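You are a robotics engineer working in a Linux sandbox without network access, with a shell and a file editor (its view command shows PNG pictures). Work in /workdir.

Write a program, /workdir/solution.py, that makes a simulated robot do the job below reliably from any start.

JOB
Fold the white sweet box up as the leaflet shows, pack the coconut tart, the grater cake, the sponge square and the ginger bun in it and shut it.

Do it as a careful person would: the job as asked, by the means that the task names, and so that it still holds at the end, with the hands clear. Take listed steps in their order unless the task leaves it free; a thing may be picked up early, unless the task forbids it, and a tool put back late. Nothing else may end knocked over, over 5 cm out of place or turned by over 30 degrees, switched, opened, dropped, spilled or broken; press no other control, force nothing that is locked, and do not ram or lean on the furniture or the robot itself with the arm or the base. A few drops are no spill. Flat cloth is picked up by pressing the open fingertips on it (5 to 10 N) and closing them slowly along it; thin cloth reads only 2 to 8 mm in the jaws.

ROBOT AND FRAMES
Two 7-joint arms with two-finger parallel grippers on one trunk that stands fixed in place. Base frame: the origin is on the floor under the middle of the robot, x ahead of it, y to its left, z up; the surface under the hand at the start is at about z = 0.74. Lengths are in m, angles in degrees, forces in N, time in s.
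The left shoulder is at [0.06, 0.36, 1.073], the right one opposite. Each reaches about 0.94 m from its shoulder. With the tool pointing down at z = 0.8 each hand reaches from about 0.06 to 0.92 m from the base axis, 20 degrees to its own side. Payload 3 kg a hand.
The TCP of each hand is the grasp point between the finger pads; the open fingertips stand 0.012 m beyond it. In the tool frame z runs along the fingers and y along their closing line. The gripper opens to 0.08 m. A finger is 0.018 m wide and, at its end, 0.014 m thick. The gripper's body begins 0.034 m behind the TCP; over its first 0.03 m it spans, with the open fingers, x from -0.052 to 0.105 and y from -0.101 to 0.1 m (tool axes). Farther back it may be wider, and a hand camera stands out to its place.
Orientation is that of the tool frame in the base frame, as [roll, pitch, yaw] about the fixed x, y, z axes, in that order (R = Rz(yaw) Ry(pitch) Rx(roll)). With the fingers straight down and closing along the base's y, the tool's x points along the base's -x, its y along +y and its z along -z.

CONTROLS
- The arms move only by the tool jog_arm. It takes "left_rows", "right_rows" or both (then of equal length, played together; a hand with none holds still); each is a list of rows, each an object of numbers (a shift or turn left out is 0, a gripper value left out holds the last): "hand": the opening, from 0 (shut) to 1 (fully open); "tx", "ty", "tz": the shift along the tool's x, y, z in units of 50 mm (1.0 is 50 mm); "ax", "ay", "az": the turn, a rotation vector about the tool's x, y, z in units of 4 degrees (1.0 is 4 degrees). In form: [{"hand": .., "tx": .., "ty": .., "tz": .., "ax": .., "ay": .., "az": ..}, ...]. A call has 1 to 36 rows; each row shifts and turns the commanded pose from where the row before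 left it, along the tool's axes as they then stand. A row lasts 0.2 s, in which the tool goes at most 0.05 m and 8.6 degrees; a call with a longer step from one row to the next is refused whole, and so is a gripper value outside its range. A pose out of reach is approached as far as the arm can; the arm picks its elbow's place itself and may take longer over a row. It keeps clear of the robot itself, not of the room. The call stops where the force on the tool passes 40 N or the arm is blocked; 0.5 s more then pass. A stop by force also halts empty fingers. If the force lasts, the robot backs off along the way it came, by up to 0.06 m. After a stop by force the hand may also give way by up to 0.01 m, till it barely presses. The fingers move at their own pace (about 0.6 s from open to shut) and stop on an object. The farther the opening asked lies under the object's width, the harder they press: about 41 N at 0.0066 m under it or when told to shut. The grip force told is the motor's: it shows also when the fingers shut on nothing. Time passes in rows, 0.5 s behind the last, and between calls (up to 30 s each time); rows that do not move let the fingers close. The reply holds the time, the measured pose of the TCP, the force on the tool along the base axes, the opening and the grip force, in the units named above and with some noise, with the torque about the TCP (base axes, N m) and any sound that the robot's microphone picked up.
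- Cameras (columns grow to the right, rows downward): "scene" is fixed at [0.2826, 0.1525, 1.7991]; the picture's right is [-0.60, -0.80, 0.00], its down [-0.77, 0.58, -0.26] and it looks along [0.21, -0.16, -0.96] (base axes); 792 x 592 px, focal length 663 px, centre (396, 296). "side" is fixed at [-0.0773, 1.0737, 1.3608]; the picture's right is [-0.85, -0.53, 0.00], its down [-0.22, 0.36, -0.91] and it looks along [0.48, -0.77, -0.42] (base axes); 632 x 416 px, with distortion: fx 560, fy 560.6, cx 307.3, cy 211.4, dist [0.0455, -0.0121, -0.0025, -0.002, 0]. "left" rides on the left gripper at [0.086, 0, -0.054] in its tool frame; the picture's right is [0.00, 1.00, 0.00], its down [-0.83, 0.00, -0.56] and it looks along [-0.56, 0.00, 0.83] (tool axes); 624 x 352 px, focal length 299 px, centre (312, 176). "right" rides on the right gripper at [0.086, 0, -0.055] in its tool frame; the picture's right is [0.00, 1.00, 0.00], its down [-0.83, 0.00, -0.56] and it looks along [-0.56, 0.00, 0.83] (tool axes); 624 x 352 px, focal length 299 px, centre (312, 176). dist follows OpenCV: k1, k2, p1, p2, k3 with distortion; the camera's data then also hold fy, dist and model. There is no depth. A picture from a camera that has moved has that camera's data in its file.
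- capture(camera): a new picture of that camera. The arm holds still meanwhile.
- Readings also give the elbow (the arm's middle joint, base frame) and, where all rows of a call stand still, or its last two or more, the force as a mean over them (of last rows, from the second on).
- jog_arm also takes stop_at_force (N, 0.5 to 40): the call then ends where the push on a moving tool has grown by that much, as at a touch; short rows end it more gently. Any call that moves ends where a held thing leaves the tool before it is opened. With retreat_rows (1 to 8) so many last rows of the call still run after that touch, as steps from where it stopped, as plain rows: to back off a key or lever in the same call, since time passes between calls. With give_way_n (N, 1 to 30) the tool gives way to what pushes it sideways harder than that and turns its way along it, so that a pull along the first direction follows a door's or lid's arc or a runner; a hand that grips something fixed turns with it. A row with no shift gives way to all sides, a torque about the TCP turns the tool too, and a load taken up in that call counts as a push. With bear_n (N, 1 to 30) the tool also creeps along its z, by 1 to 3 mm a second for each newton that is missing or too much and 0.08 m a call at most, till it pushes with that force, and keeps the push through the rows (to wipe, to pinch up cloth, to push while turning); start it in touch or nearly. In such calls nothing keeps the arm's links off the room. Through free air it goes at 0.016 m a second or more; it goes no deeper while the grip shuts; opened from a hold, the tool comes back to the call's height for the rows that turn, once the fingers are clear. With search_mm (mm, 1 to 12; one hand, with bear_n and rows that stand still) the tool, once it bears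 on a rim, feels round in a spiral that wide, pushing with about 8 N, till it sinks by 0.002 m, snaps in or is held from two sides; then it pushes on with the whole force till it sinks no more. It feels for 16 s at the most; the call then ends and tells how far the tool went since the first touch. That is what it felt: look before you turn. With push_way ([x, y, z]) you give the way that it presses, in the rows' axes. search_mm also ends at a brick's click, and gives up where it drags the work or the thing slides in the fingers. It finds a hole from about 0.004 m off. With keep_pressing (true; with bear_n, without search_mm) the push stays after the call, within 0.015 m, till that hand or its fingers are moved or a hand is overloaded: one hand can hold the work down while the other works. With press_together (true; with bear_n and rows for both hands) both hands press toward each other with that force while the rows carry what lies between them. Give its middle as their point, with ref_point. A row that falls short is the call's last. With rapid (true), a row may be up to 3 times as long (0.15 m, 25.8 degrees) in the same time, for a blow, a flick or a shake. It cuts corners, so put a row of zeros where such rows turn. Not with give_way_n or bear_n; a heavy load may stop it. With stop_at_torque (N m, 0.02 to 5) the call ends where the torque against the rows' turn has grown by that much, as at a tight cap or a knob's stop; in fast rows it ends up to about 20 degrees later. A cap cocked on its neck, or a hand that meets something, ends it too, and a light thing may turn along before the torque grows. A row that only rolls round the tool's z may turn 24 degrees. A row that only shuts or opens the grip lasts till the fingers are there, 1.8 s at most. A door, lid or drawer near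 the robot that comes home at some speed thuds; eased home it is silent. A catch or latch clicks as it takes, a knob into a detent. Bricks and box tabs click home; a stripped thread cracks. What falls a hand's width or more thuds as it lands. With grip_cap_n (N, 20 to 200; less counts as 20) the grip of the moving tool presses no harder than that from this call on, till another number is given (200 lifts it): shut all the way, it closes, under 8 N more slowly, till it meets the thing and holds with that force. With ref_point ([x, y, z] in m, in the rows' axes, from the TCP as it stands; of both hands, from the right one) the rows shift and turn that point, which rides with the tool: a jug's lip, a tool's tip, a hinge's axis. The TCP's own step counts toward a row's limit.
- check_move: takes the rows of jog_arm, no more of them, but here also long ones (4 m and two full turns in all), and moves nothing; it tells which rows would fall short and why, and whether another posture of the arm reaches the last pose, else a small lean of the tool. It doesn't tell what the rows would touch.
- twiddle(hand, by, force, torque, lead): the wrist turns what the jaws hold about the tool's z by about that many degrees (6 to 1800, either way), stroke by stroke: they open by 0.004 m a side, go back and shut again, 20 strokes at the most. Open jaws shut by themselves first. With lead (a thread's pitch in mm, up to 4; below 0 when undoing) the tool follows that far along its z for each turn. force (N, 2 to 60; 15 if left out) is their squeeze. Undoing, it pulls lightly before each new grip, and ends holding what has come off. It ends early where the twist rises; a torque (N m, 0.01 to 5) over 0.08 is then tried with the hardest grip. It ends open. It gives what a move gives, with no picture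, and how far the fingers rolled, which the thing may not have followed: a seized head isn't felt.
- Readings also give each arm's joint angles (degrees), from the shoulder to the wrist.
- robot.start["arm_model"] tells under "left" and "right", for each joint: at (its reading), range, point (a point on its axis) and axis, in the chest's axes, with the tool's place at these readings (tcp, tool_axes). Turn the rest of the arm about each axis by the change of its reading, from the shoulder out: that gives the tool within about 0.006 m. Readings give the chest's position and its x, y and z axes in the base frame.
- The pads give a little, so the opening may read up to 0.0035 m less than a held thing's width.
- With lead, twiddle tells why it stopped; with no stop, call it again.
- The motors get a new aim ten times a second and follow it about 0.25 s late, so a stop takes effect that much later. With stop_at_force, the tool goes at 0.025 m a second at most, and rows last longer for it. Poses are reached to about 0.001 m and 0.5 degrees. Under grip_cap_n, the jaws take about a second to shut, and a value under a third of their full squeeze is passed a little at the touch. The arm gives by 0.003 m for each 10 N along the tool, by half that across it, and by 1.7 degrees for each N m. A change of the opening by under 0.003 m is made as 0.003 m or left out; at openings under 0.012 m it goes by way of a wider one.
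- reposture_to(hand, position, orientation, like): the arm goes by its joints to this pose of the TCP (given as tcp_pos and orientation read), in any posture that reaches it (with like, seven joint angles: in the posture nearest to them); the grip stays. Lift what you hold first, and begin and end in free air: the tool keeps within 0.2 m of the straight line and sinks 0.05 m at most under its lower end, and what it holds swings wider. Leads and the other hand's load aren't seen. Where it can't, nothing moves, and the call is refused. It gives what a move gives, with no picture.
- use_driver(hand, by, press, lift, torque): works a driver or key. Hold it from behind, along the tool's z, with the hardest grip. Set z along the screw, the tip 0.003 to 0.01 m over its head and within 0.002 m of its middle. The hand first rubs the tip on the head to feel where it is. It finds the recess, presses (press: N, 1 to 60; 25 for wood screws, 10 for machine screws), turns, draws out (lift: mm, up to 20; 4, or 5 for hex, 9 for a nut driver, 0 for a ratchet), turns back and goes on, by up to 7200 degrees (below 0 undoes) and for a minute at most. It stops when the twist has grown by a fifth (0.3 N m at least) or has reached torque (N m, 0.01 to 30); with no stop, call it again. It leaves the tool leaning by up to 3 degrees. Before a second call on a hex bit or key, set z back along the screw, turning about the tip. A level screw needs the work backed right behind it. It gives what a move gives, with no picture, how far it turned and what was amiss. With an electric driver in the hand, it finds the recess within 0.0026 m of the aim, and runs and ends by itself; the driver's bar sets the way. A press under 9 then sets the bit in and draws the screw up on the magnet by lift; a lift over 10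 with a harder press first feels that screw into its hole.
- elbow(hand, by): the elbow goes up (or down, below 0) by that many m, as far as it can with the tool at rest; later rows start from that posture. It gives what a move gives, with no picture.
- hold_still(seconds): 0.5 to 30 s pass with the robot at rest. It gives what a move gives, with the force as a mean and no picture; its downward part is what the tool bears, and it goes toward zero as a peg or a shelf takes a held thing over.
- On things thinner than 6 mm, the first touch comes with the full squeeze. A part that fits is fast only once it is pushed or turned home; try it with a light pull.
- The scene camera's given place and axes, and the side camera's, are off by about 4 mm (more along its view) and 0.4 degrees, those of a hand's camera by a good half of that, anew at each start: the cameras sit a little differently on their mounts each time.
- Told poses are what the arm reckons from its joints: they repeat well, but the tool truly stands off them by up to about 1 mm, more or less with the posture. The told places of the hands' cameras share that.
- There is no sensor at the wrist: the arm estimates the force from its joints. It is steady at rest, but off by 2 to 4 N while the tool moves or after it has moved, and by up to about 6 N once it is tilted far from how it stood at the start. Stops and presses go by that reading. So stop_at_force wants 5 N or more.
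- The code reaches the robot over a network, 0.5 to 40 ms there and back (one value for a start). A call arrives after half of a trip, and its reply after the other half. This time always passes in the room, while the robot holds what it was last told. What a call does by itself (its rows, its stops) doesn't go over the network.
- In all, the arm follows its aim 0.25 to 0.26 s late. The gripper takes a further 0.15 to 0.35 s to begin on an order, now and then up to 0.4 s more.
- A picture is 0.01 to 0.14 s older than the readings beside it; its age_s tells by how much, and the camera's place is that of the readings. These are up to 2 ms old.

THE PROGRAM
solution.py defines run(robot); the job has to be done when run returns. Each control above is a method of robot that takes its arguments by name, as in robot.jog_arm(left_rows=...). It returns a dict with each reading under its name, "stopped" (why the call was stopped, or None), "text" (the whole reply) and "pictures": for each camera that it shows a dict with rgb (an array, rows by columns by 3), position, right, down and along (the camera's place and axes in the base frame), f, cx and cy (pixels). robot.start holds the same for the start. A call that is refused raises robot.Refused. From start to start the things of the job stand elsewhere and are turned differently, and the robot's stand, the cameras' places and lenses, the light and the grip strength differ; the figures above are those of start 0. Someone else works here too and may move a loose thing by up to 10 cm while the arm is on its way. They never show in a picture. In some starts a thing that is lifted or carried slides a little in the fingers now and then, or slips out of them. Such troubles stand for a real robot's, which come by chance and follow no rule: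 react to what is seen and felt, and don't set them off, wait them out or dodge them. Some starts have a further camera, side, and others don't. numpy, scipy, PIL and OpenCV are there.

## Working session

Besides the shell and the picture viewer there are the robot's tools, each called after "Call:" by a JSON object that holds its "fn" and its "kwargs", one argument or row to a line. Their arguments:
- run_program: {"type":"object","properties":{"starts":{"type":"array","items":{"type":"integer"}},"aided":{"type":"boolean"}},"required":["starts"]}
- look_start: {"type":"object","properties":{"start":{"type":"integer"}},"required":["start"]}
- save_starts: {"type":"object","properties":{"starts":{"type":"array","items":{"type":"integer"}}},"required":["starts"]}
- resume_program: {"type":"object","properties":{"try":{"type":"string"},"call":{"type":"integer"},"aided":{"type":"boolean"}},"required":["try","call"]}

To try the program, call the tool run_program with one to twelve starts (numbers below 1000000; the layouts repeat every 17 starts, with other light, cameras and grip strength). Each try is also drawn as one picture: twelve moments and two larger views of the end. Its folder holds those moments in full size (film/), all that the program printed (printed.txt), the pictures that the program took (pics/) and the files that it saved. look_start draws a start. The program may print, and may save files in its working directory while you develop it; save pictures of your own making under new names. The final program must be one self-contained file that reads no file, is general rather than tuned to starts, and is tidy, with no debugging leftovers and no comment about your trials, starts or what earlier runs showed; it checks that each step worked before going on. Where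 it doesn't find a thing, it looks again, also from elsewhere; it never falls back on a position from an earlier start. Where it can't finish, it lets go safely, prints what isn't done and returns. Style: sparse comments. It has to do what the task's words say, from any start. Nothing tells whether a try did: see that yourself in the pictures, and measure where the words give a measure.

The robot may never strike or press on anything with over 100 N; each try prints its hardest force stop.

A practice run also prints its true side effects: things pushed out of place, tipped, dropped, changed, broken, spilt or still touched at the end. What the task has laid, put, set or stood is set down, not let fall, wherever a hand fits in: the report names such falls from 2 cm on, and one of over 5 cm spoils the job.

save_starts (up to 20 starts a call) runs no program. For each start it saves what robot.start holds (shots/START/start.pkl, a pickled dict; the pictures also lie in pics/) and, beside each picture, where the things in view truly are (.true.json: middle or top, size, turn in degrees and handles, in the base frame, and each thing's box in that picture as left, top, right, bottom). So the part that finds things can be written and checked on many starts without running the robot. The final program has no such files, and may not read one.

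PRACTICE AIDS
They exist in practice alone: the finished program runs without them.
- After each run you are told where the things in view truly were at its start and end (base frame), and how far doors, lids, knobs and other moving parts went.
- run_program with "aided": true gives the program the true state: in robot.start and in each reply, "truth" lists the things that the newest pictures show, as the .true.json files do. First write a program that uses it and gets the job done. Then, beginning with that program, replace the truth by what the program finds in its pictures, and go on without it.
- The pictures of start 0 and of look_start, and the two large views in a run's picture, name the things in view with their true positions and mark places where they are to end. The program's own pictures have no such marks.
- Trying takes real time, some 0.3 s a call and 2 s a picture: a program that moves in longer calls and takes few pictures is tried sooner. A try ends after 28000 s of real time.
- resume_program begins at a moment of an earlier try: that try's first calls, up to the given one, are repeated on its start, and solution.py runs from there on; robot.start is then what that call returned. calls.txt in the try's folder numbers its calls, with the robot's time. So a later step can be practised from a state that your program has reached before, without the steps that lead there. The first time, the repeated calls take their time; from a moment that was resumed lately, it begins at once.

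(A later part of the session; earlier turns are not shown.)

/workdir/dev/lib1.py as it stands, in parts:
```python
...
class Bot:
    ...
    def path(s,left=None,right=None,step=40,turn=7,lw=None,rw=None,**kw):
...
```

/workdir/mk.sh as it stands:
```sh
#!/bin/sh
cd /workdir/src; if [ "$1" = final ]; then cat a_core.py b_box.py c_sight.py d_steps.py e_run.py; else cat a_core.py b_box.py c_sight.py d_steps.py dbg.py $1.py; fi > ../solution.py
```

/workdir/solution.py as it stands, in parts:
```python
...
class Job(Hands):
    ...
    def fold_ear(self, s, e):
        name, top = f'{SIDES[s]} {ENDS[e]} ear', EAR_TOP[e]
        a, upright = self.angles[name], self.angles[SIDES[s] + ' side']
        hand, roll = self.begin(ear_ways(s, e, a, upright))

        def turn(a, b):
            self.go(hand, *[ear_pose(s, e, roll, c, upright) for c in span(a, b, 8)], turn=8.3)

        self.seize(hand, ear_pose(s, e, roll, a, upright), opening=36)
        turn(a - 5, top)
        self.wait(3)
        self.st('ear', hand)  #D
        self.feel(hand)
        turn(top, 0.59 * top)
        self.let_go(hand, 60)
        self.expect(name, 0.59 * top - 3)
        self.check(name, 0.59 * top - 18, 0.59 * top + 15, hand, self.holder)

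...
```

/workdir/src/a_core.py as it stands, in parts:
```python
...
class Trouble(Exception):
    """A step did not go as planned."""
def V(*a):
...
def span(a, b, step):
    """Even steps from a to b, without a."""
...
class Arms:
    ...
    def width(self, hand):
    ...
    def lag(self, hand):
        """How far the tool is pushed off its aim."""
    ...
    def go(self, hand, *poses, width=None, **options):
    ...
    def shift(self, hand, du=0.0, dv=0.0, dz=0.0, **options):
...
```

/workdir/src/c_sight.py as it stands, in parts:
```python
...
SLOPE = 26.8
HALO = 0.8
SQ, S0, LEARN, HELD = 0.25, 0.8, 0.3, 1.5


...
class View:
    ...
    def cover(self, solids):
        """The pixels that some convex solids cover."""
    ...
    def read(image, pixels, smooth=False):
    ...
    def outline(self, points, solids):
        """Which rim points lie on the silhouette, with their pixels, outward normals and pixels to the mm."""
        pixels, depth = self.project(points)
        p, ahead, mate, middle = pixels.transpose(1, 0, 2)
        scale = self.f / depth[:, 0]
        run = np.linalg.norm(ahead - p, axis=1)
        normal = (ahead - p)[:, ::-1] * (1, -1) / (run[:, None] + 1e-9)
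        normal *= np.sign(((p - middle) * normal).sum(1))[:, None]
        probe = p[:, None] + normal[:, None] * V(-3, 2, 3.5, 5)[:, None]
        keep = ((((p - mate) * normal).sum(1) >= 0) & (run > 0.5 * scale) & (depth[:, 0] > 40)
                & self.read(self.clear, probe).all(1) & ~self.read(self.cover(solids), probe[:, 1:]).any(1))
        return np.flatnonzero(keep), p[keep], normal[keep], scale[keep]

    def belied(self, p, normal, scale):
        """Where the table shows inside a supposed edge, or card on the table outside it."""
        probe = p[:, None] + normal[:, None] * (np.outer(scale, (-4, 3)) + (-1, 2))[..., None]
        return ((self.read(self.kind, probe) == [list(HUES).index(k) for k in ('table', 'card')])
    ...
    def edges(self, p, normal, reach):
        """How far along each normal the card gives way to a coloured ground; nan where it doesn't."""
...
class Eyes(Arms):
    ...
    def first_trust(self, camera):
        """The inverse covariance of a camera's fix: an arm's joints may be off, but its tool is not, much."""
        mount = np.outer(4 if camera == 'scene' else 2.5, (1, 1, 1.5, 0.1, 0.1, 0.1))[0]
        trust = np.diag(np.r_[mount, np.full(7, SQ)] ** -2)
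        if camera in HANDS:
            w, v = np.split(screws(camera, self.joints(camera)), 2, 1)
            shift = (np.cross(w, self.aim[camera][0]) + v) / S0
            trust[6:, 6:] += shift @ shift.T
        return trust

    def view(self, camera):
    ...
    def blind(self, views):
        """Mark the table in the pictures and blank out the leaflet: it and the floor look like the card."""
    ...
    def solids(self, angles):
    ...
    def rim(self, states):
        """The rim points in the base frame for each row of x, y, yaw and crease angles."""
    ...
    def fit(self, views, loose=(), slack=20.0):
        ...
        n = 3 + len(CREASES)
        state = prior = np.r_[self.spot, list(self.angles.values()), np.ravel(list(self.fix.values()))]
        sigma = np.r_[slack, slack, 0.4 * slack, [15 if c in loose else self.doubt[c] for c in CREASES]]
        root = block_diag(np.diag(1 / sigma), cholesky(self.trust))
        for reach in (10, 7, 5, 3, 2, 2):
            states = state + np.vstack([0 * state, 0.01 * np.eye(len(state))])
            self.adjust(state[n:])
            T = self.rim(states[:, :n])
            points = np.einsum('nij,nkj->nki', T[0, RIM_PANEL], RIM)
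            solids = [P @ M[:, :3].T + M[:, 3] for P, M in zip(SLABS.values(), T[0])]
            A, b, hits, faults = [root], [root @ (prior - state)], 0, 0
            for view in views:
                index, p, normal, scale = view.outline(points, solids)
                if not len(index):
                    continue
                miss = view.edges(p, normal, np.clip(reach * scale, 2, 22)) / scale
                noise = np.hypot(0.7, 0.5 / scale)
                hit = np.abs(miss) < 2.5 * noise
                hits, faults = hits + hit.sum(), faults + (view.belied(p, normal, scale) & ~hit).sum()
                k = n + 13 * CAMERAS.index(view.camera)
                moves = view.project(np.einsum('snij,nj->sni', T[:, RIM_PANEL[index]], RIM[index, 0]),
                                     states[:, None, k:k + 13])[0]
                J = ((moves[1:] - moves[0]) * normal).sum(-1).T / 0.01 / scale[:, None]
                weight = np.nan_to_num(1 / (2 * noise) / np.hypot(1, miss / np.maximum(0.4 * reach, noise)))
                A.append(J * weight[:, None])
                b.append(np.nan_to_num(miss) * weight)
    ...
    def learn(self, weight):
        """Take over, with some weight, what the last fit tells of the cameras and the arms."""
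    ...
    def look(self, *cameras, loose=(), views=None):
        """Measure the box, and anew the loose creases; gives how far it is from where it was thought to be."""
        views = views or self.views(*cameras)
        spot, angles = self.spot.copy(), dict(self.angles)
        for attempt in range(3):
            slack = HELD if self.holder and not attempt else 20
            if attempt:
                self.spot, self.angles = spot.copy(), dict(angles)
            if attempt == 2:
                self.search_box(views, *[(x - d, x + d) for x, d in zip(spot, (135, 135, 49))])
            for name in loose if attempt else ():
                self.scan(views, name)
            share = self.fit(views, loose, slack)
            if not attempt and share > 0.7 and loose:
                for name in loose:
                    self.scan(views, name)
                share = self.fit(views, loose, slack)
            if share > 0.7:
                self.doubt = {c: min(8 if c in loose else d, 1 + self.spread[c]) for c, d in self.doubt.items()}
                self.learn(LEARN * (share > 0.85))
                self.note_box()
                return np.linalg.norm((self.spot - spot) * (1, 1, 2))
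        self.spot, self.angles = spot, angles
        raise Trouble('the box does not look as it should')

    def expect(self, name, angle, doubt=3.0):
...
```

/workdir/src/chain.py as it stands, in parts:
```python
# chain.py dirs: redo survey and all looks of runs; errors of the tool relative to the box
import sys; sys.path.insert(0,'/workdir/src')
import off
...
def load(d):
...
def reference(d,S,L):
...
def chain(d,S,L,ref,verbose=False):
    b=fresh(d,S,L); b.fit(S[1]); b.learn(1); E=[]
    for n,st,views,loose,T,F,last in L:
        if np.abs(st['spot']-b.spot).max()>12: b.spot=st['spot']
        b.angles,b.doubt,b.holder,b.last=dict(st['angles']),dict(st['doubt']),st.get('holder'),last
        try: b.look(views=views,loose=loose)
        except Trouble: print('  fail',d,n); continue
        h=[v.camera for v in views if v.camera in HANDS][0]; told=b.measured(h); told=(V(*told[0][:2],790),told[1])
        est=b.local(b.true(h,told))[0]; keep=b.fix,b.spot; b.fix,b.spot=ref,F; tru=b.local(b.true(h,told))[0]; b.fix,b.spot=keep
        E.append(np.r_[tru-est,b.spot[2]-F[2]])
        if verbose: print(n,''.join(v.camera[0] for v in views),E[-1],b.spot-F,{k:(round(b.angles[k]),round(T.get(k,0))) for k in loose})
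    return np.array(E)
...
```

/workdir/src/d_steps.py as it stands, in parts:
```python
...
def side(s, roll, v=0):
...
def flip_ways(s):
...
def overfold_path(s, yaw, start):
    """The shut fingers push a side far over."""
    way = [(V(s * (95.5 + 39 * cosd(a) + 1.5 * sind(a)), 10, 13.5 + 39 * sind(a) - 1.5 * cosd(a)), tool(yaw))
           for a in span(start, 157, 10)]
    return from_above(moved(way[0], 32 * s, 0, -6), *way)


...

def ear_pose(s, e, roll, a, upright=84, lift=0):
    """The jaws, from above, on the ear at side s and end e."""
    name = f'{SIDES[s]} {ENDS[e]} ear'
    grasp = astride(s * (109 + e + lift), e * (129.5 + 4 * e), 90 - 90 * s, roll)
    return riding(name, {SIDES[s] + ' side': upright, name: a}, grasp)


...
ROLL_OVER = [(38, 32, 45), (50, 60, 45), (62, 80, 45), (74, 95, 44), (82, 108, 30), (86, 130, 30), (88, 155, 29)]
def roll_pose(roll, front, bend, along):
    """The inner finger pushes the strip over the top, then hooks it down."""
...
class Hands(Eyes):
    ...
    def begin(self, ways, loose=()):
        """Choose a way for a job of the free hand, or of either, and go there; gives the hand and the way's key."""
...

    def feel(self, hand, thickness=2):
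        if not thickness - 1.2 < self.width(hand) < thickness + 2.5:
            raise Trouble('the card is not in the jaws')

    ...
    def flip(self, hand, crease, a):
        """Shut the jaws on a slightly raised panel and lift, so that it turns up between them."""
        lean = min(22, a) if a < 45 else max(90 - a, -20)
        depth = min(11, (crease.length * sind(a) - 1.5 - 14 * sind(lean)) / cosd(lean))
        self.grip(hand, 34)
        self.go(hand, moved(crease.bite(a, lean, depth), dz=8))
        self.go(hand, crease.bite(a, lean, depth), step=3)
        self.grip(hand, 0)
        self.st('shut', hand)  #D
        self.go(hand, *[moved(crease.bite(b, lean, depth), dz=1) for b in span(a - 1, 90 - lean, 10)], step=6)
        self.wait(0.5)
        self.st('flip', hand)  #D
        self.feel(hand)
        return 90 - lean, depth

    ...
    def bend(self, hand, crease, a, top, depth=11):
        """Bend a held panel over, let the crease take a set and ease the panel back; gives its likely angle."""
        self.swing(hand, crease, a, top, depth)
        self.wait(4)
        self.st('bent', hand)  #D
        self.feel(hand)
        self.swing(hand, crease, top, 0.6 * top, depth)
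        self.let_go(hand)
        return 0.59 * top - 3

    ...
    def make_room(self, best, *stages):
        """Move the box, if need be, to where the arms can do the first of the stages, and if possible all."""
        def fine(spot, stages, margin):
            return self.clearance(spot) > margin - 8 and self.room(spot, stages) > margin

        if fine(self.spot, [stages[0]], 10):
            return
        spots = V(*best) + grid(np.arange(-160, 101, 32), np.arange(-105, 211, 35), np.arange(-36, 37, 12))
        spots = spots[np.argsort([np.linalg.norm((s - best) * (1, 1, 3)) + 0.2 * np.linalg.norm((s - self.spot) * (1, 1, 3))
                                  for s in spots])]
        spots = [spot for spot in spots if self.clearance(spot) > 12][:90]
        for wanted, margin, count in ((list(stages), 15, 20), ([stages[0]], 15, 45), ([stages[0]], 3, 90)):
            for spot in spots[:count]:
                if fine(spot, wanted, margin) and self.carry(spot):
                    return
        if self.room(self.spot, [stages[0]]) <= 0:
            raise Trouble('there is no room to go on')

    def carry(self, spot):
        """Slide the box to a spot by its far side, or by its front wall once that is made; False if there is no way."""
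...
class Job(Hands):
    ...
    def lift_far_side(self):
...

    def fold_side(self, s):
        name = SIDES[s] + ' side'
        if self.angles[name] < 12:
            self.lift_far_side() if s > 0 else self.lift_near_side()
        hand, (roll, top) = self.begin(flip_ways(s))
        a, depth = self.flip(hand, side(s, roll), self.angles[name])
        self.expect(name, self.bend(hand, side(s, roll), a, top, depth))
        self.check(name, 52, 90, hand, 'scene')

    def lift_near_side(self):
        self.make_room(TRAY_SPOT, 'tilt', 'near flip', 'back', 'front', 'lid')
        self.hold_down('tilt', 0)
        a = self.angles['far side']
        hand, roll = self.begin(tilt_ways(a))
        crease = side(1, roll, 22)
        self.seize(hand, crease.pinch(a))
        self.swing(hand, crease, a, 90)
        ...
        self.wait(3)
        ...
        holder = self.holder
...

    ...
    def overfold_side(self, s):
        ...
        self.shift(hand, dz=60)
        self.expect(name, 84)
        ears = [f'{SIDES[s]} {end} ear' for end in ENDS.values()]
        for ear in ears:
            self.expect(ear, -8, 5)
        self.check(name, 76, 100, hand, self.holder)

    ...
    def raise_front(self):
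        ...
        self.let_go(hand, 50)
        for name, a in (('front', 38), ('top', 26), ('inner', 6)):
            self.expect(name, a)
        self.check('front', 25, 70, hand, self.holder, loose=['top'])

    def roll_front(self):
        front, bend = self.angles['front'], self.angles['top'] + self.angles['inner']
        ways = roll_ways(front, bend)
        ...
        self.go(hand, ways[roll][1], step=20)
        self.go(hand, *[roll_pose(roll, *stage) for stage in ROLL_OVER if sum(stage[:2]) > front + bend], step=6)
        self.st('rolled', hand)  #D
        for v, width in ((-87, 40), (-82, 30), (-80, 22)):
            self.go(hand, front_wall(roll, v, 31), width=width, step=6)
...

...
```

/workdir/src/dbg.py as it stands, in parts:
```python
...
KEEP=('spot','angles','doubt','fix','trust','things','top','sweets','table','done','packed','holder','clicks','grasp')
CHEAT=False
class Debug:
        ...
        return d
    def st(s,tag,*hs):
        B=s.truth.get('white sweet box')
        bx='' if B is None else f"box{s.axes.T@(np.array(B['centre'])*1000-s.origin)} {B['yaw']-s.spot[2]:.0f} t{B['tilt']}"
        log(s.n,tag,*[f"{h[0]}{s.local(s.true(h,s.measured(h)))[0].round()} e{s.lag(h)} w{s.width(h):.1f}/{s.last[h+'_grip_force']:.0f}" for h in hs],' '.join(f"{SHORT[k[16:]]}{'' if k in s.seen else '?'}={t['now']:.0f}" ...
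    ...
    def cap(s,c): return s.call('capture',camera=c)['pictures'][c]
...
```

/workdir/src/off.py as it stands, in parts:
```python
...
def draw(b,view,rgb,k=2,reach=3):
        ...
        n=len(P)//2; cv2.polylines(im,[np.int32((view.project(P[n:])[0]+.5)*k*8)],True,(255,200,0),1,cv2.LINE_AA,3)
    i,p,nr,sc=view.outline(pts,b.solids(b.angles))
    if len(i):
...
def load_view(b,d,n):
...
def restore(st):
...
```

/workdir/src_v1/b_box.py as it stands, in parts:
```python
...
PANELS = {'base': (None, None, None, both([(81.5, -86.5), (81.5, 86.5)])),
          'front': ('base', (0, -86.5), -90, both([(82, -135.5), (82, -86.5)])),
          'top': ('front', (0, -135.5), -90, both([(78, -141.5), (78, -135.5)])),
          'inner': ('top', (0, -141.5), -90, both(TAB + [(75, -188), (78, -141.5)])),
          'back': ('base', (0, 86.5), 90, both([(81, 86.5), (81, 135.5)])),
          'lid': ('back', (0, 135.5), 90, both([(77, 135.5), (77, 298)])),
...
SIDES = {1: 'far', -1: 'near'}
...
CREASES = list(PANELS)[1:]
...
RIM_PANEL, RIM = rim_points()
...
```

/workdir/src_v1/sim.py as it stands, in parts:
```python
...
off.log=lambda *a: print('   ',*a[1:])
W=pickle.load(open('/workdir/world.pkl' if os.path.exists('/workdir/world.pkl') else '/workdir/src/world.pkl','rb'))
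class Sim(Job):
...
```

View /tmp/m.png

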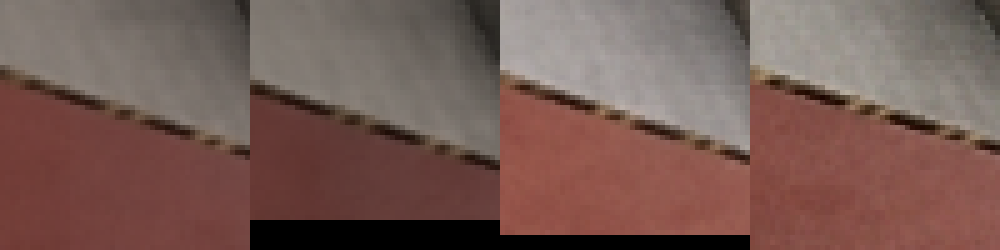

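```bash
cd /workdir && python - <<'E'
def sub(f,a,b,n=1):
    s=open(f).read(); assert s.count(a)>=1,(f,a); assert n==0 or s.count(a)==n,(f,a,s.count(a)); open(f,'w').write(s.replace(a,b))
C='src/c_sight.py'
sub(C,'''        probe = p[:, None] + normal[:, None] * V(-3, 2, 3.5, 5)[:, None]
        keep = ((((p - mate) * normal).sum(1) >= 0) & (run > 0.5 * scale) & (depth[:, 0] > 40)
                & self.read(self.clear, probe).all(1) & ~self.read(self.cover(solids), probe[:, 1:]).any(1))
        return np.flatnonzero(keep), p[keep], normal[keep], scale[keep]
''','''        probe = p[:, None] + normal[:, None] * V(-3, 2, 3.5, 5)[:, None]
        thick = ((p - mate) * normal).sum(1)
        keep = ((thick >= 0) & (run > 0.5 * scale) & (depth[:, 0] > 40)
                & self.read(self.clear, probe).all(1) & ~self.read(self.cover(solids), probe[:, 1:]).any(1))
        cut = thick * (depth[:, 0] > depth[:, 2] + CUTSIDE * 0)
        self.thick, self.cut = thick[keep], cut[keep]
        return np.flatnonzero(keep), p[keep], normal[keep], scale[keep]
''')
sub(C,"SQ, S0","CUTSIDE = 0\nSQ, S0")
E
cat > /tmp/p.py <<'E'
import sys; sys.path.insert(0,'/workdir/src')
from chain import *
R=[]
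for d in sys.argv[1:]:
  S,L=load(d); ref=reference(d,S,L); b=S[0]
  L=[(0,{'angles':dict.fromkeys(CREASES,0.)},S[1],(),dict.fromkeys(CREASES,0.),L[0][5],0)]+L
  for n,st,views,loose,T,F,last in L:
    b.angles={**st['angles'],**T}; b.spot=F
    M=b.rim(np.r_[b.spot,list(b.angles.values())][None]); pts=np.einsum('nij,nkj->nki',M[0,RIM_PANEL],RIM)
    ok=np.array([k in T for k in PANELS])
    for v in views:
        v.fix=ref[v.camera]; i,p,nr,sc=v.outline(pts,b.solids(b.angles))
        if not len(i): continue
        m=v.edges(p,nr,np.clip(4*sc,2,22))
        P=pts[i]; t=P[:,1]-P[:,0]; out=np.cross(t,P[:,2]-P[:,0]); out*=np.sign(((P[:,0]-P[:,3])*out).sum(1))[:,None]
        faces=((v.eye-P[:,0])*out).sum(1)>0
        R.append(np.c_[m,sc,v.thick,faces,P[:,0,2]-740,np.full(len(i),v.camera=='scene')][ok[RIM_PANEL[i]]&~np.isnan(m)])
R=np.vstack(R); np.set_printoptions(precision=2)
for scene in (0,1):
 for high in (0,1):
  for faces in (0,1):
    for lo,hi in ((0,.7),(.7,1.5),(1.5,2.5),(2.5,4),(4,9)):
        s=(R[:,5]==scene)&((R[:,4]>12)==high)&(R[:,3]==faces)&(R[:,2]>=lo)&(R[:,2]<hi)
        if s.sum()>60: print('scene',scene,'high',high,'cut seen',faces,'thick %.1f scale %.1f n %d miss %.2f iqr %.2f'%(R[s,2].mean(),R[s,1].mean(),s.sum(),np.median(R[s,0]),np.subtract(*np.percentile(R[s,0],(75,25)))))
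E
python /tmp/p.py runs/092_start{1,2,7,10} runs/088_start3
```

```text
scene 0 high 0 cut seen 0 thick 0.5 scale 1.2 n 1168 miss 0.26 iqr 0.69
scene 0 high 0 cut seen 0 thick 1.0 scale 1.3 n 1209 miss 0.20 iqr 0.75
scene 0 high 0 cut seen 0 thick 1.9 scale 1.0 n 1983 miss 0.12 iqr 0.64
scene 0 high 0 cut seen 0 thick 3.2 scale 1.4 n 2222 miss 0.09 iqr 0.84
scene 0 high 0 cut seen 0 thick 6.0 scale 2.1 n 1252 miss -0.25 iqr 1.24
scene 0 high 0 cut seen 1 thick 0.4 scale 1.3 n 379 miss 0.24 iqr 0.99
scene 0 high 0 cut seen 1 thick 1.1 scale 1.6 n 301 miss -0.08 iqr 1.59
scene 0 high 0 cut seen 1 thick 1.9 scale 1.6 n 229 miss -0.13 iqr 1.71
scene 0 high 0 cut seen 1 thick 3.2 scale 2.1 n 194 miss -0.28 iqr 1.71
scene 0 high 0 cut seen 1 thick 7.0 scale 2.9 n 510 miss 0.98 iqr 1.36
scene 0 high 1 cut seen 0 thick 0.2 scale 1.3 n 154 miss -0.10 iqr 0.55
scene 0 high 1 cut seen 0 thick 1.1 scale 1.1 n 72 miss 0.29 iqr 0.68
scene 0 high 1 cut seen 0 thick 2.1 scale 1.1 n 133 miss 0.10 iqr 0.66
scene 0 high 1 cut seen 0 thick 3.2 scale 1.3 n 261 miss 0.05 iqr 0.89
scene 0 high 1 cut seen 0 thick 4.8 scale 1.6 n 97 miss -0.38 iqr 1.83
scene 0 high 1 cut seen 1 thick 0.2 scale 1.3 n 104 miss -0.05 iqr 0.43
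scene 0 high 1 cut seen 1 thick 1.2 scale 1.7 n 148 miss -0.80 iqr 1.33
scene 0 high 1 cut seen 1 thick 2.1 scale 1.8 n 222 miss -0.60 iqr 1.04
scene 0 high 1 cut seen 1 thick 3.3 scale 1.8 n 395 miss -1.13 iqr 1.26
scene 0 high 1 cut seen 1 thick 6.1 scale 2.1 n 780 miss -1.28 iqr 3.91
scene 1 high 0 cut seen 0 thick 0.3 scale 0.6 n 1600 miss 0.14 iqr 0.40
scene 1 high 0 cut seen 0 thick 0.8 scale 0.6 n 129 miss 0.35 iqr 0.45
scene 1 high 0 cut seen 1 thick 0.2 scale 0.6 n 1443 miss -0.06 iqr 0.45
scene 1 high 1 cut seen 0 thick 0.4 scale 0.5 n 67 miss -0.02 iqr 0.53
scene 1 high 1 cut seen 1 thick 0.3 scale 0.6 n 222 miss -0.22 iqr 0.61
scene 1 high 1 cut seen 1 thick 1.2 scale 0.6 n 781 miss -0.61 iqr 0.37
scene 1 high 1 cut seen 1 thick 1.6 scale 0.6 n 511 miss -0.83 iqr 0.54
```

```bash
cd /workdir && python - <<'E'
def sub(f,a,b,n=1):
    s=open(f).read(); assert s.count(a)>=1,(f,a); assert n==0 or s.count(a)==n,(f,a,s.count(a)); open(f,'w').write(s.replace(a,b))
C='src/c_sight.py'
sub(C,'''        cut = thick * (depth[:, 0] > depth[:, 2] + CUTSIDE * 0)
        self.thick, self.cut = thick[keep], cut[keep]
        return np.flatnonzero(keep), p[keep], normal[keep], scale[keep]
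''','''        out = np.cross(points[:, 1] - points[:, 0], points[:, 2] - points[:, 0])
        cut = thick * (((points[:, 0] - points[:, 3]) * out).sum(1) * ((self.eye - points[:, 0]) * out).sum(1) > 0)
        p = p - normal * np.minimum(cut / 2, 1.6)[:, None]
        noise = np.hypot(0.7, np.maximum(0.5, 0.35 * cut) / scale)
        return np.flatnonzero(keep), p[keep], normal[keep], scale[keep], noise[keep]
''')
sub(C,'''        """Which rim points lie on the silhouette, with their pixels, outward normals and pixels to the mm."""''',
'''        """The rim points on the silhouette: their pixels, outward normals, pixels to the mm and noise in mm.

        Where the card's brown cut face shows, the edge is seen in the middle of that."""''')
sub(C,"CUTSIDE = 0\n","")
sub(C,"HALO = 0.8","HALO = 0.95")
sub(C,"index, p, normal, scale = view.outline","index, p, normal, scale, noise = view.outline")
sub(C,"                noise = np.hypot(0.7, 0.5 / scale)\n","")
sub('src/off.py',"i,p,nr,sc=view.outline","i,p,nr,sc,_=view.outline")
sub('src/chain.py',"        b.angles,b.doubt,b.holder,b.last=dict(st['angles']),dict(st['doubt']),st.get('holder'),last\n","""        mine={k:(b.angles[k],b.doubt[k]) for k in CREASES if old and abs(old['angles'][k]-st['angles'][k])<7 and k in ('far side','near side') and st['angles'][k] not in (84,89)}; old=st
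        b.angles,b.doubt,b.holder,b.last=dict(st['angles']),dict(st['doubt']),st.get('holder'),last
        for k,(a,dd) in mine.items(): b.angles[k],b.doubt[k]=a,dd
""")
sub('src/chain.py',"b.learn(1); E=[]","b.learn(1); E=[]; old=None")
E
rm runs/*/ref.pkl; P="0.25,0.8,0,1.5 0.25,0.8,0.3,1.5 0.25,0.8,0.3,1.0 0.25,0.8,0.3,2.5"
(python src/chain.py $P runs/092_start7 runs/088_start3 runs/092_start8 > /tmp/a.txt 2>&1 &  python src/chain.py $P runs/092_start10 runs/092_start1 runs/092_start2 > /tmp/b.txt 2>&1; wait); cat /tmp/a.txt /tmp/b.txt
```

```text
runs/092_start7 32 [-0.02 -0.12  0.01  0.09 -0.02  0.07  0.13] [-0.67  0.05  0.87 -0.2   0.11  0.07  0.15]
   (0.25, 0.8, 0.0, 1.5) rms [0.8 1.  0.7 0.2] max [2.1 2.2 1.2 0.5] mean [ 0.2 -0.3  0.6 -0.1]
   (0.25, 0.8, 0.3, 1.5) rms [0.8 0.8 0.4 0.2] max [2.6 1.7 0.8 0.4] mean [ 0.1 -0.3  0.3 -0. ]
   (0.25, 0.8, 0.3, 1.0) rms [0.6 0.8 0.4 0.2] max [2.1 1.7 0.8 0.4] mean [ 0.2 -0.3  0.3 -0. ]
   (0.25, 0.8, 0.3, 2.5) rms [1.5 1.1 0.5 0.4] max [5.4 3.4 0.8 1.6] mean [-0.2 -0.1  0.3  0. ]
runs/088_start3 35 [ 0.03 -0.03 -0.06 -0.01  0.03 -0.04 -0.03] [ 0.24 -0.03 -0.14 -0.1   0.08 -0.02 -0.02]
   (0.25, 0.8, 0.0, 1.5) rms [0.8 0.8 0.7 0.2] max [2.9 2.4 1.5 0.5] mean [-0.2 -0.5  0.6  0. ]
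   (0.25, 0.8, 0.3, 1.5) rms [0.8 0.8 0.6 0.2] max [3.1 2.8 0.9 0.6] mean [-0.2 -0.5  0.5  0. ]
   (0.25, 0.8, 0.3, 1.0) rms [0.7 0.9 0.5 0.2] max [1.9 2.7 0.9 0.4] mean [-0.2 -0.6  0.5  0. ]
   (0.25, 0.8, 0.3, 2.5) rms [1.2 0.9 0.6 0.3] max [4.9 3.2 0.8 1.3] mean [-0.4 -0.4  0.5  0.1]
runs/092_start8 14 [ 0.11 -0.06 -0.12  0.1   0.04 -0.04  0.09] [-0.03  0.    0.1  -0.08 -0.    0.09  0.09]
   (0.25, 0.8, 0.0, 1.5) rms [0.4 0.8 0.3 0.2] max [0.9 1.3 0.6 0.3] mean [ 0.2 -0.6 -0.1  0. ]
   (0.25, 0.8, 0.3, 1.5) rms [0.4 0.8 0.2 0.2] max [1.  1.2 0.6 0.3] mean [ 0.1 -0.6 -0.1  0. ]
   (0.25, 0.8, 0.3, 1.0) rms [0.4 0.8 0.2 0.2] max [0.7 1.3 0.6 0.3] mean [ 0.1 -0.6 -0.1  0. ]
   (0.25, 0.8, 0.3, 2.5) rms [0.5 0.8 0.2 0.2] max [1.3 1.6 0.6 0.4] mean [ 0.2 -0.6 -0.1  0. ]
runs/092_start10 33 [ 0.04 -0.1  -0.06  0.17 -0.02 -0.01  0.03] [ 0.05  0.11  0.   -0.22  0.    0.07  0.1 ]
   (0.25, 0.8, 0.0, 1.5) rms [1.6 0.9 0.3 0.3] max [6.7 3.1 0.4 1.1] mean [-0.4 -0.3 -0.2 -0.2]
   (0.25, 0.8, 0.3, 1.5) rms [1.8 0.8 0.3 0.3] max [7.4 2.8 0.5 1.2] mean [-0.4 -0.3 -0.2 -0.1]
   (0.25, 0.8, 0.3, 1.0) rms [1.3 1.  0.3 0.2] max [5.5 3.5 0.5 0.8] mean [-0.3 -0.4 -0.1 -0.1]
   (0.25, 0.8, 0.3, 2.5) rms [2.2 0.7 0.3 0.4] max [9.1 1.7 0.5 1.5] mean [-0.6 -0.1 -0.2 -0.1]
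runs/092_start1 34 [-0.05  0.01 -0.03  0.07  0.04 -0.04 -0.11] [ 0.03  0.11 -0.06 -0.07 -0.06 -0.09 -0.01]
   (0.25, 0.8, 0.0, 1.5) rms [1.3 0.9 0.3 0.3] max [5.2 2.6 0.8 1.1] mean [-0.1 -0.6 -0.3 -0.2]
   (0.25, 0.8, 0.3, 1.5) rms [1.3 0.9 0.2 0.3] max [5.1 2.3 0.4 1. ] mean [-0.2 -0.5 -0.1 -0.1]
   (0.25, 0.8, 0.3, 1.0) rms [0.9 0.9 0.2 0.2] max [3.6 2.5 0.4 0.7] mean [-0.1 -0.6 -0.1 -0.1]
   (0.25, 0.8, 0.3, 2.5) rms [1.6 0.9 0.2 0.3] max [6.2 2.3 0.5 1.3] mean [-0.3 -0.5 -0.1 -0.1]
runs/092_start2 32 [-0.08  0.02  0.05 -0.03  0.04  0.07  0.01] [ 0.07  0.14  0.03 -0.15 -0.08  0.21  0.1 ]
   (0.25, 0.8, 0.0, 1.5) rms [1.  0.6 0.5 0.1] max [3.3 1.2 0.9 0.3] mean [-0.  -0.1 -0.4  0. ]
   (0.25, 0.8, 0.3, 1.5) rms [1.1 0.6 0.5 0.2] max [4.  1.4 0.7 0.5] mean [-0.1 -0.1 -0.4 -0. ]
   (0.25, 0.8, 0.3, 1.0) rms [0.9 0.6 0.5 0.1] max [2.9 1.4 0.7 0.3] mean [-0.1 -0.1 -0.4 -0. ]
   (0.25, 0.8, 0.3, 2.5) rms [1.3 0.7 0.5 0.2] max [5.5 1.4 0.7 0.8] mean [-0.2 -0.1 -0.4 -0. ]
```

```bash
cd /workdir && sed -i "s/for k in loose})/for k in loose},V(b.angles['far side'],b.angles['near side']))/" src/chain.py && python src/chain.py 0.25,0.8,0.3,1.0 v runs/092_start10 | tail -24; cat > /tmp/p.py <<'E'
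import sys; sys.path.insert(0,'/workdir/src')
from chain import *
ims=[]
for d,n in (('runs/092_start10',290),('runs/092_start10',276)):
    st,vs,loose,T,F=pickle.load(open(f'{d}/look{n}.pkl','rb')); b=restore(st); b.fix=pickle.load(open(f'{d}/ref.pkl','rb'))
    v=b.blind([load_view(b,d,vs[0])])[0]; b.angles.update({'far side':83.6,'near side':83.6}); b.angles.update(T); b.spot=F
    ims.append(draw(b,v,v.rgb,2,5))
cv2.imwrite('/tmp/m.png',np.vstack(ims))
E
python /tmp/p.py
```

```text
130 ls [-0.4  0.4 -0.3 -0.3] [ 0.2 -1.  -0.3] {} [70.1 19.6]
144 ls [-0.2  0.5 -0.3 -0.1] [ 0.2 -0.3 -0.1] {'near side': (61, 60)} [69.2 60.9]
148 ls [ 0.2  0.3 -0.5 -0.1] [ 0.2 -0.4 -0.1] {} [69.6 61.1]
158 ls [ 0.3 -0.3 -0.4 -0. ] [ 0.4 -0.9 -0. ] {} [70.1 61. ]
161 rs [ 0.5 -0.   0.1 -0. ] [ 0.4 -1.  -0. ] {} [69.9 61. ]
167 lr [-0.7 -0.4 -0.4  0. ] [-0.4 -1.2  0. ] {} [70.2 60.6]
175 lr [ 0.9 -0.3 -0.3 -0. ] [ 1.1 -0.9 -0. ] {'far side': (84, 83)} [84.  60.1]
178 lr [-0.5 -0.4 -0.3 -0. ] [-0.2 -1.  -0. ] {} [83.2 59.8]
186 lr [-0.1 -0.7 -0.2  0. ] [ 0.2 -1.2  0. ] {'near side': (91, 83)} [84.3 90.9]
189 lr [-0.2 -0.4 -0.2  0. ] [ 0.2 -1.1  0. ] {} [84.4 84.3]
201 lr [-0.1 -0.4 -0.3 -0.1] [ 0.1 -1.1 -0.1] {'far back ear': (87, 88)} [83.8 84.3]
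204 lr [-0.9 -0.6 -0.2  0. ] [-0.4 -1.1  0. ] {} [83.8 83.5]
216 lr [ 0.1 -0.2 -0.2  0.2] [ 0.7 -0.6  0.2] {'near back ear': (90, 89)} [84.9 83.6]
222 ls [-0.6 -0.2 -0.1 -0. ] [-0.4 -0.6 -0. ] {} [84.5 84.6]
228 rl [-0.1  0.   0.2  0.1] [-0.2 -1.   0.1] {} [84.7 84.2]
240 rl [-0.3  0.3  0.2  0.1] [-0.3 -0.8  0.1] {'far front ear': (61, 60)} [84.9 84.2]
243 rl [-0.3  0.1  0.2  0. ] [-0.4 -0.9  0. ] {} [85.  83.7]
255 rl [-0.8 -0.2  0.2 -0.1] [-0.7 -1.1 -0.1] {'near front ear': (61, 60)} [85.  83.8]
258 rl [-0.1 -0.6  0.2 -0. ] [-0.1 -1.5 -0. ] {} [85.  84.6]
267 rl [-0.4 -1.2  0.2 -0.2] [ 0.1 -2.  -0.2] {'top': (4, 4)} [85.  85.3]
276 rl [-0.7 -0.7  0.2 -0.1] [-0.6 -1.7 -0.1] {'top': (24, 22)} [85.  85.7]
290 rl [-4.  -0.4  0.2 -0.6] [-2.6 -1.5 -0.6] {'front': (35, 38), 'top': (32, 26)} [85.  79.2]
293 rl [-5.5 -0.   0.2 -0.8] [-2.8 -1.2 -0.8] {} [85. 78.]
   (0.25, 0.8, 0.3, 1.0) rms [1.3 1.  0.3 0.2] max [5.5 3.5 0.5 0.8] mean [-0.3 -0.4 -0.1 -0.1]
```

View /tmp/m.png

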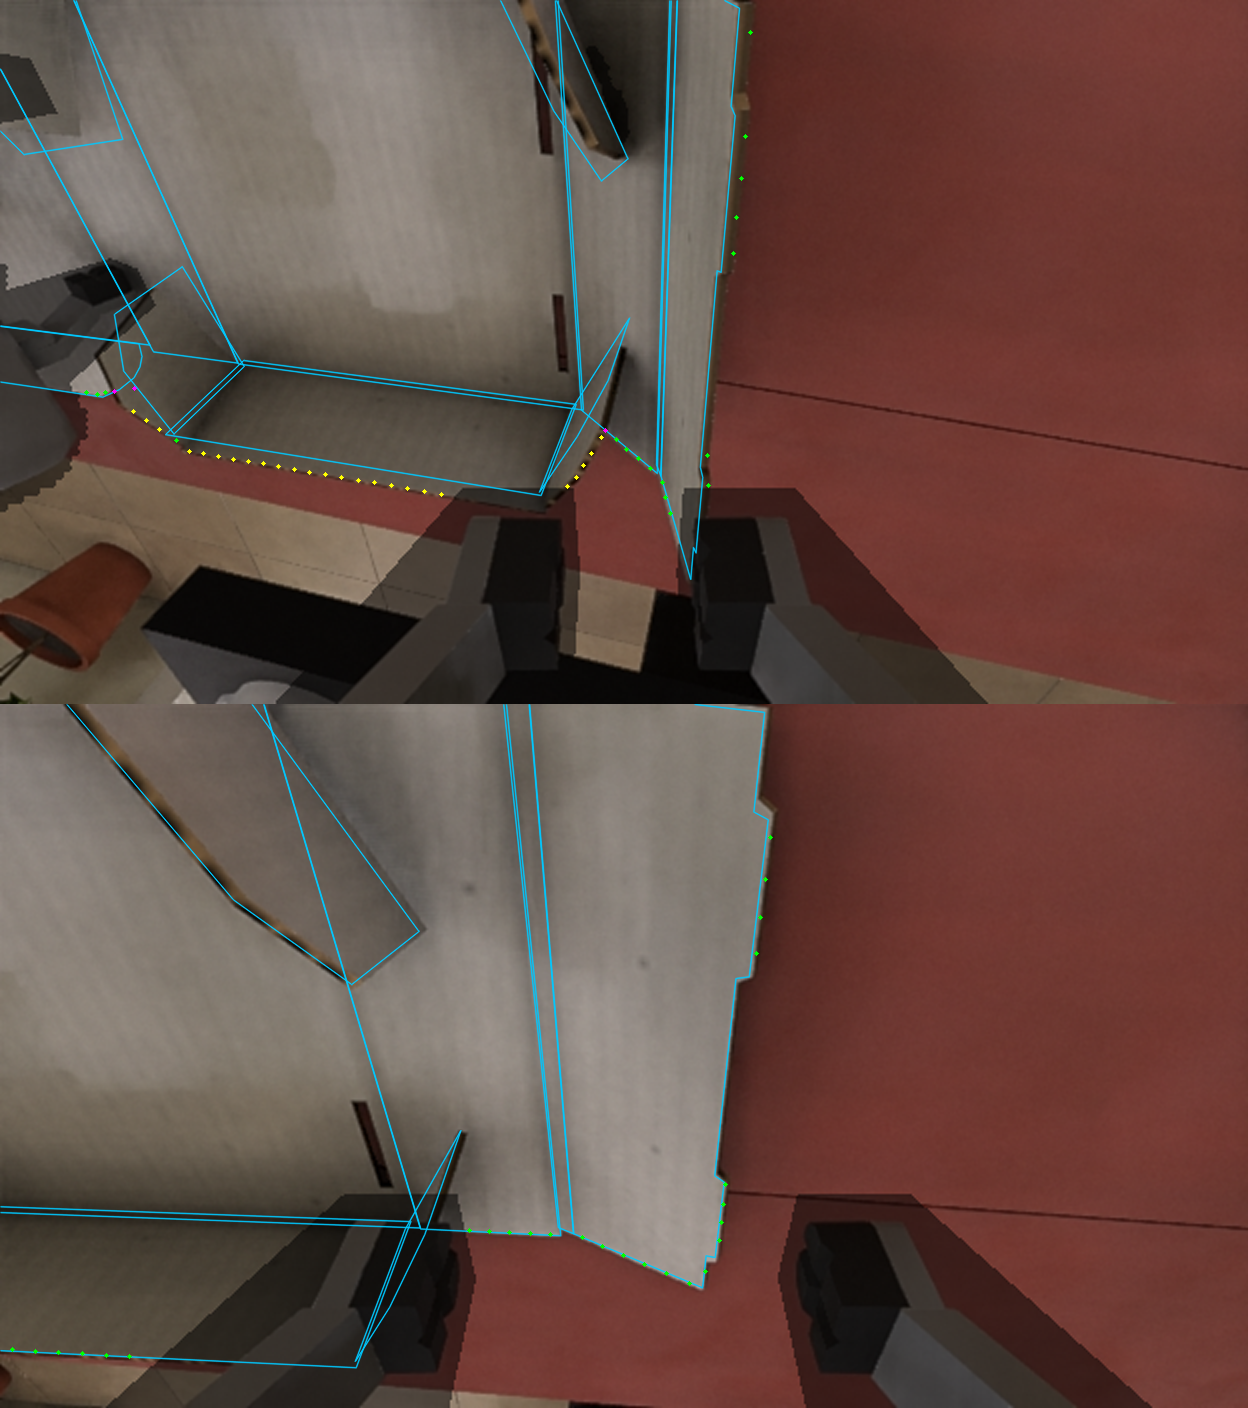

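```bash
cd /workdir && cat > src/ed.py <<'E'
def sub(f,a,b,n=1):
    f='/workdir/src/'+{'A':'a_core.py','B':'b_box.py','C':'c_sight.py','D':'d_steps.py','G':'dbg.py'}.get(f,f)
    s=open(f).read(); assert s.count(a)>=1,(f,a); assert n==0 or s.count(a)==n,(f,a,s.count(a)); open(f,'w').write(s.replace(a,b))
def cut(f,a,b,new):
    f='/workdir/src/'+{'A':'a_core.py','B':'b_box.py','C':'c_sight.py','D':'d_steps.py','G':'dbg.py'}.get(f,f)
    s=open(f).read(); assert s.count(a)==1,(f,a,s.count(a)); i=s.index(a); j=s.index(b,i+1); open(f,'w').write(s[:i]+new+s[j:])
E
PYTHONPATH=src python - <<'E'
from ed import *
sub('C',"SQ, S0, LEARN, HELD = 0.25, 0.8, 0.3, 1.5\n","")
sub('C',"np.full(7, SQ)","np.full(7, 0.25)")
sub('C',"/ S0","/ 0.8")
sub('C',"slack = HELD if","slack = 1.2 if")
sub('C',"self.learn(LEARN * (share > 0.85))","self.learn(0.3 * (share > 0.85))")
sub('C',"""        mount = np.outer(4 if camera == 'scene' else 2.5, (1, 1, 1.5, 0.1, 0.1, 0.1))[0]
""","""        mount = (4 if camera == 'scene' else 2.5) * V(1, 1, 1.5, 0.1, 0.1, 0.1)
""")
sub('D',"span(start, 157, 10)","span(start, 166, 10)")
sub('D',"""        self.expect(name, 84)
""","""        self.expect(name, 88)
""")
sub('D',"self.expect(ear, -8, 5)","self.expect(ear, -10, 6)")
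sub('D',"upright=84","upright=88",2)
sub('D',"""        if not thickness - 1.2 < self.width(hand) < thickness + 2.5:
""","""        if not thickness - 1.2 < self.width(hand) < thickness + slant:
""")
sub('D',"def feel(self, hand, thickness=2):","def feel(self, hand, thickness=2, slant=2.5):")
sub('D',"""        self.st('flip', hand)  #D
        self.feel(hand)
""","""        self.st('flip', hand)  #D
        self.feel(hand, slant=8)
""")
sub('D',"""        self.st('bent', hand)  #D
        self.feel(hand)
""","""        self.st('bent', hand)  #D
        self.feel(hand, slant=8)
""")
cut('D',"    def fold_side(self, s):","    def lift_near_side",'''    def fold_side(self, s):
        name = SIDES[s] + ' side'
        for _ in range(3):
            if self.angles[name] < 12:
                self.lift_far_side() if s > 0 else self.lift_near_side()
            hand, (roll, top) = self.begin(flip_ways(s))
            a, depth = self.flip(hand, side(s, roll), self.angles[name])
            self.expect(name, self.bend(hand, side(s, roll), a, top, depth))
            self.look(hand, 'scene', loose=[name])
            if self.angles[name] > 52:
                return
        raise Trouble(f'the {name} does not stay up')

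''')
sub('D',"""        for name, a in (('front', 38), ('top', 26), ('inner', 6)):
            self.expect(name, a)
""","""        for name, a in (('front', 38), ('top', 26), ('inner', 6), ('far side', 84), ('near side', 84),
                        ('far front ear', 63), ('near front ear', 63)):
            self.expect(name, a, 4)
""")
sub('D',"""        self.go(hand, *[roll_pose(roll, *stage) for stage in ROLL_OVER if sum(stage[:2]) > front + bend], step=6)
        self.st('rolled', hand)  #D
""","""        for stage in ROLL_OVER:
            if sum(stage[:2]) > front + bend:
                self.ease(hand, roll_pose(roll, *stage))
""")
sub('D',"""    def roll_front(self):
""","""    def ease(self, hand, pose):
        \"\"\"Push the strip to a pose; where it catches on the ears, let them slip back and push again.\"\"\"
        for _ in range(4):
            self.go(hand, pose, step=6)
            self.st('roll', hand)  #D
            if self.lag(hand)[2] < 7.5:
                return
            self.shift(hand, 0, -8, 12, step=6)
            self.st('eased', hand)  #D
        raise Trouble('the strip catches on the ears')

    def roll_front(self):
""")
sub('D',"""            for spot in spots[:count]:
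                if fine(spot, wanted, margin) and self.carry(spot):
""","""            if margin < 10 and fine(self.spot, wanted, margin):
                return
            for spot in spots[:count]:
                if fine(spot, wanted, margin) and self.carry(spot):
""")
sub('G',"    def st(s,tag,*hs):\n","    def st(s,tag,*hs):\n        if tag in PEEK: s.cap('scene')\n")
sub('G',"CHEAT=False","CHEAT=False; PEEK=()")
E
./mk.sh t_all; echo "PEEK=('roll',)" >> solution.py; python -c "import ast;ast.parse(open('/workdir/solution.py').read())"; cat src/sim.py | head -40; python src/sim.py 3 | tail -5
```

```text
# offline walk through the planning of all steps
import sys; sys.path.insert(0,'/workdir/src')
import off
from off import *
off.log=lambda *a: print('   ',*a[1:])
W=pickle.load(open('/workdir/world.pkl' if os.path.exists('/workdir/world.pkl') else '/workdir/src/world.pkl','rb'))
class Sim(Job):
    n=0
    def st(s,*a): pass
    def arrive(s,plan,loose=()): return plan.hand
    def seize(s,*a,**k): pass
    def move(s,*a,**k): pass
    def let_go(s,*a,**k): pass
    def look(s,*a,**k): s.note_box(); return 0
def walk(i):
    b=bot(0,Sim); w=W[i]; b.top,b.things,b.sweets,b.spot=w['top'],dict(w['things']),w['sweets'],V(*w['spot']); b.note_box()
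    b.last=dict(b.last); b.last['left_joint angles']=b.last['right_joint angles']=PARK
    out=[]; t=time.process_time()
    def R(st): out.append(f'{st}:{b.room(b.spot,[st]):.0f}')
    def E(**k):
        for n,a in k.items(): b.expect(n.replace('_',' '),a)
    print(i,b.spot.round(),'clear %.0f'%b.clearance(b.spot))
    try:
        if b.room(b.spot,['far flip','stroke'])<8: b.nudge()
        R('stroke'); R('far flip'); E(far_side=61)
        b.make_room(TRAY_SPOT,'tilt','near flip','back','front','lid'); R('tilt'); E(near_side=20)
        b.make_room(TRAY_SPOT,'near flip','back','front','lid'); R('near flip'); E(near_side=61)
        b.make_room(TRAY_SPOT,'back','front','lid'); R('back'); E(far_side=84,near_side=84,far_back_ear=88,near_back_ear=88)
        b.make_room(TRAY_SPOT,'front','lid'); R('front'); E(front=90,top=80,inner=100,far_front_ear=90,near_front_ear=90)
        b.make_room(LID_SPOT,'lid','bend'); R('lid'); E(flap=100,far_wing=69,near_wing=69,back=35,lid=2)
        b.make_room(SHUT_SPOT,'bend','shut'); R('bend'); E(back=45,lid=20)
        b.make_room(SHUT_SPOT,'shut'); R('shut')
        for n in b.sweets: p=b.choose(b.pack_ways(n),near=('board',*SWEETS)); out.append(f'{p.hand[0]}{p.room:.0f}/{p.key[1]}')
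        p=b.choose(press_ways()); out.append(f'press {p.room:.0f}')
    except Trouble as e: out.append('TROUBLE '+str(e))
    print('   ',*out,'%.0fs'%(time.process_time()-t),flush=True)
for i in map(int,sys.argv[1:]): walk(i)
3 [500. 208.  -7.] clear 53
    carry [500. 208.  -7.] [560. 120.  20.]
    stroke:29 far flip:49 tilt:41 near flip:49 back:11 front:47 lid:42 bend:38 shut:54 r59/0 r59/0 r59/0 r59/0 press 100 14s
```

```bash
cd /workdir && PYTHONPATH=src python - <<'E'
from ed import *
sub('D',"a, upright = self.angles[name], self.angles[SIDES[s] + ' side']","a, upright = self.angles[name], min(self.angles[SIDES[s] + ' side'], 86)")
sub('D',"upright=88","upright=86",2)
E
./mk.sh t_all; echo "PEEK=('roll',)" >> solution.py
```

```text
(no output)
```

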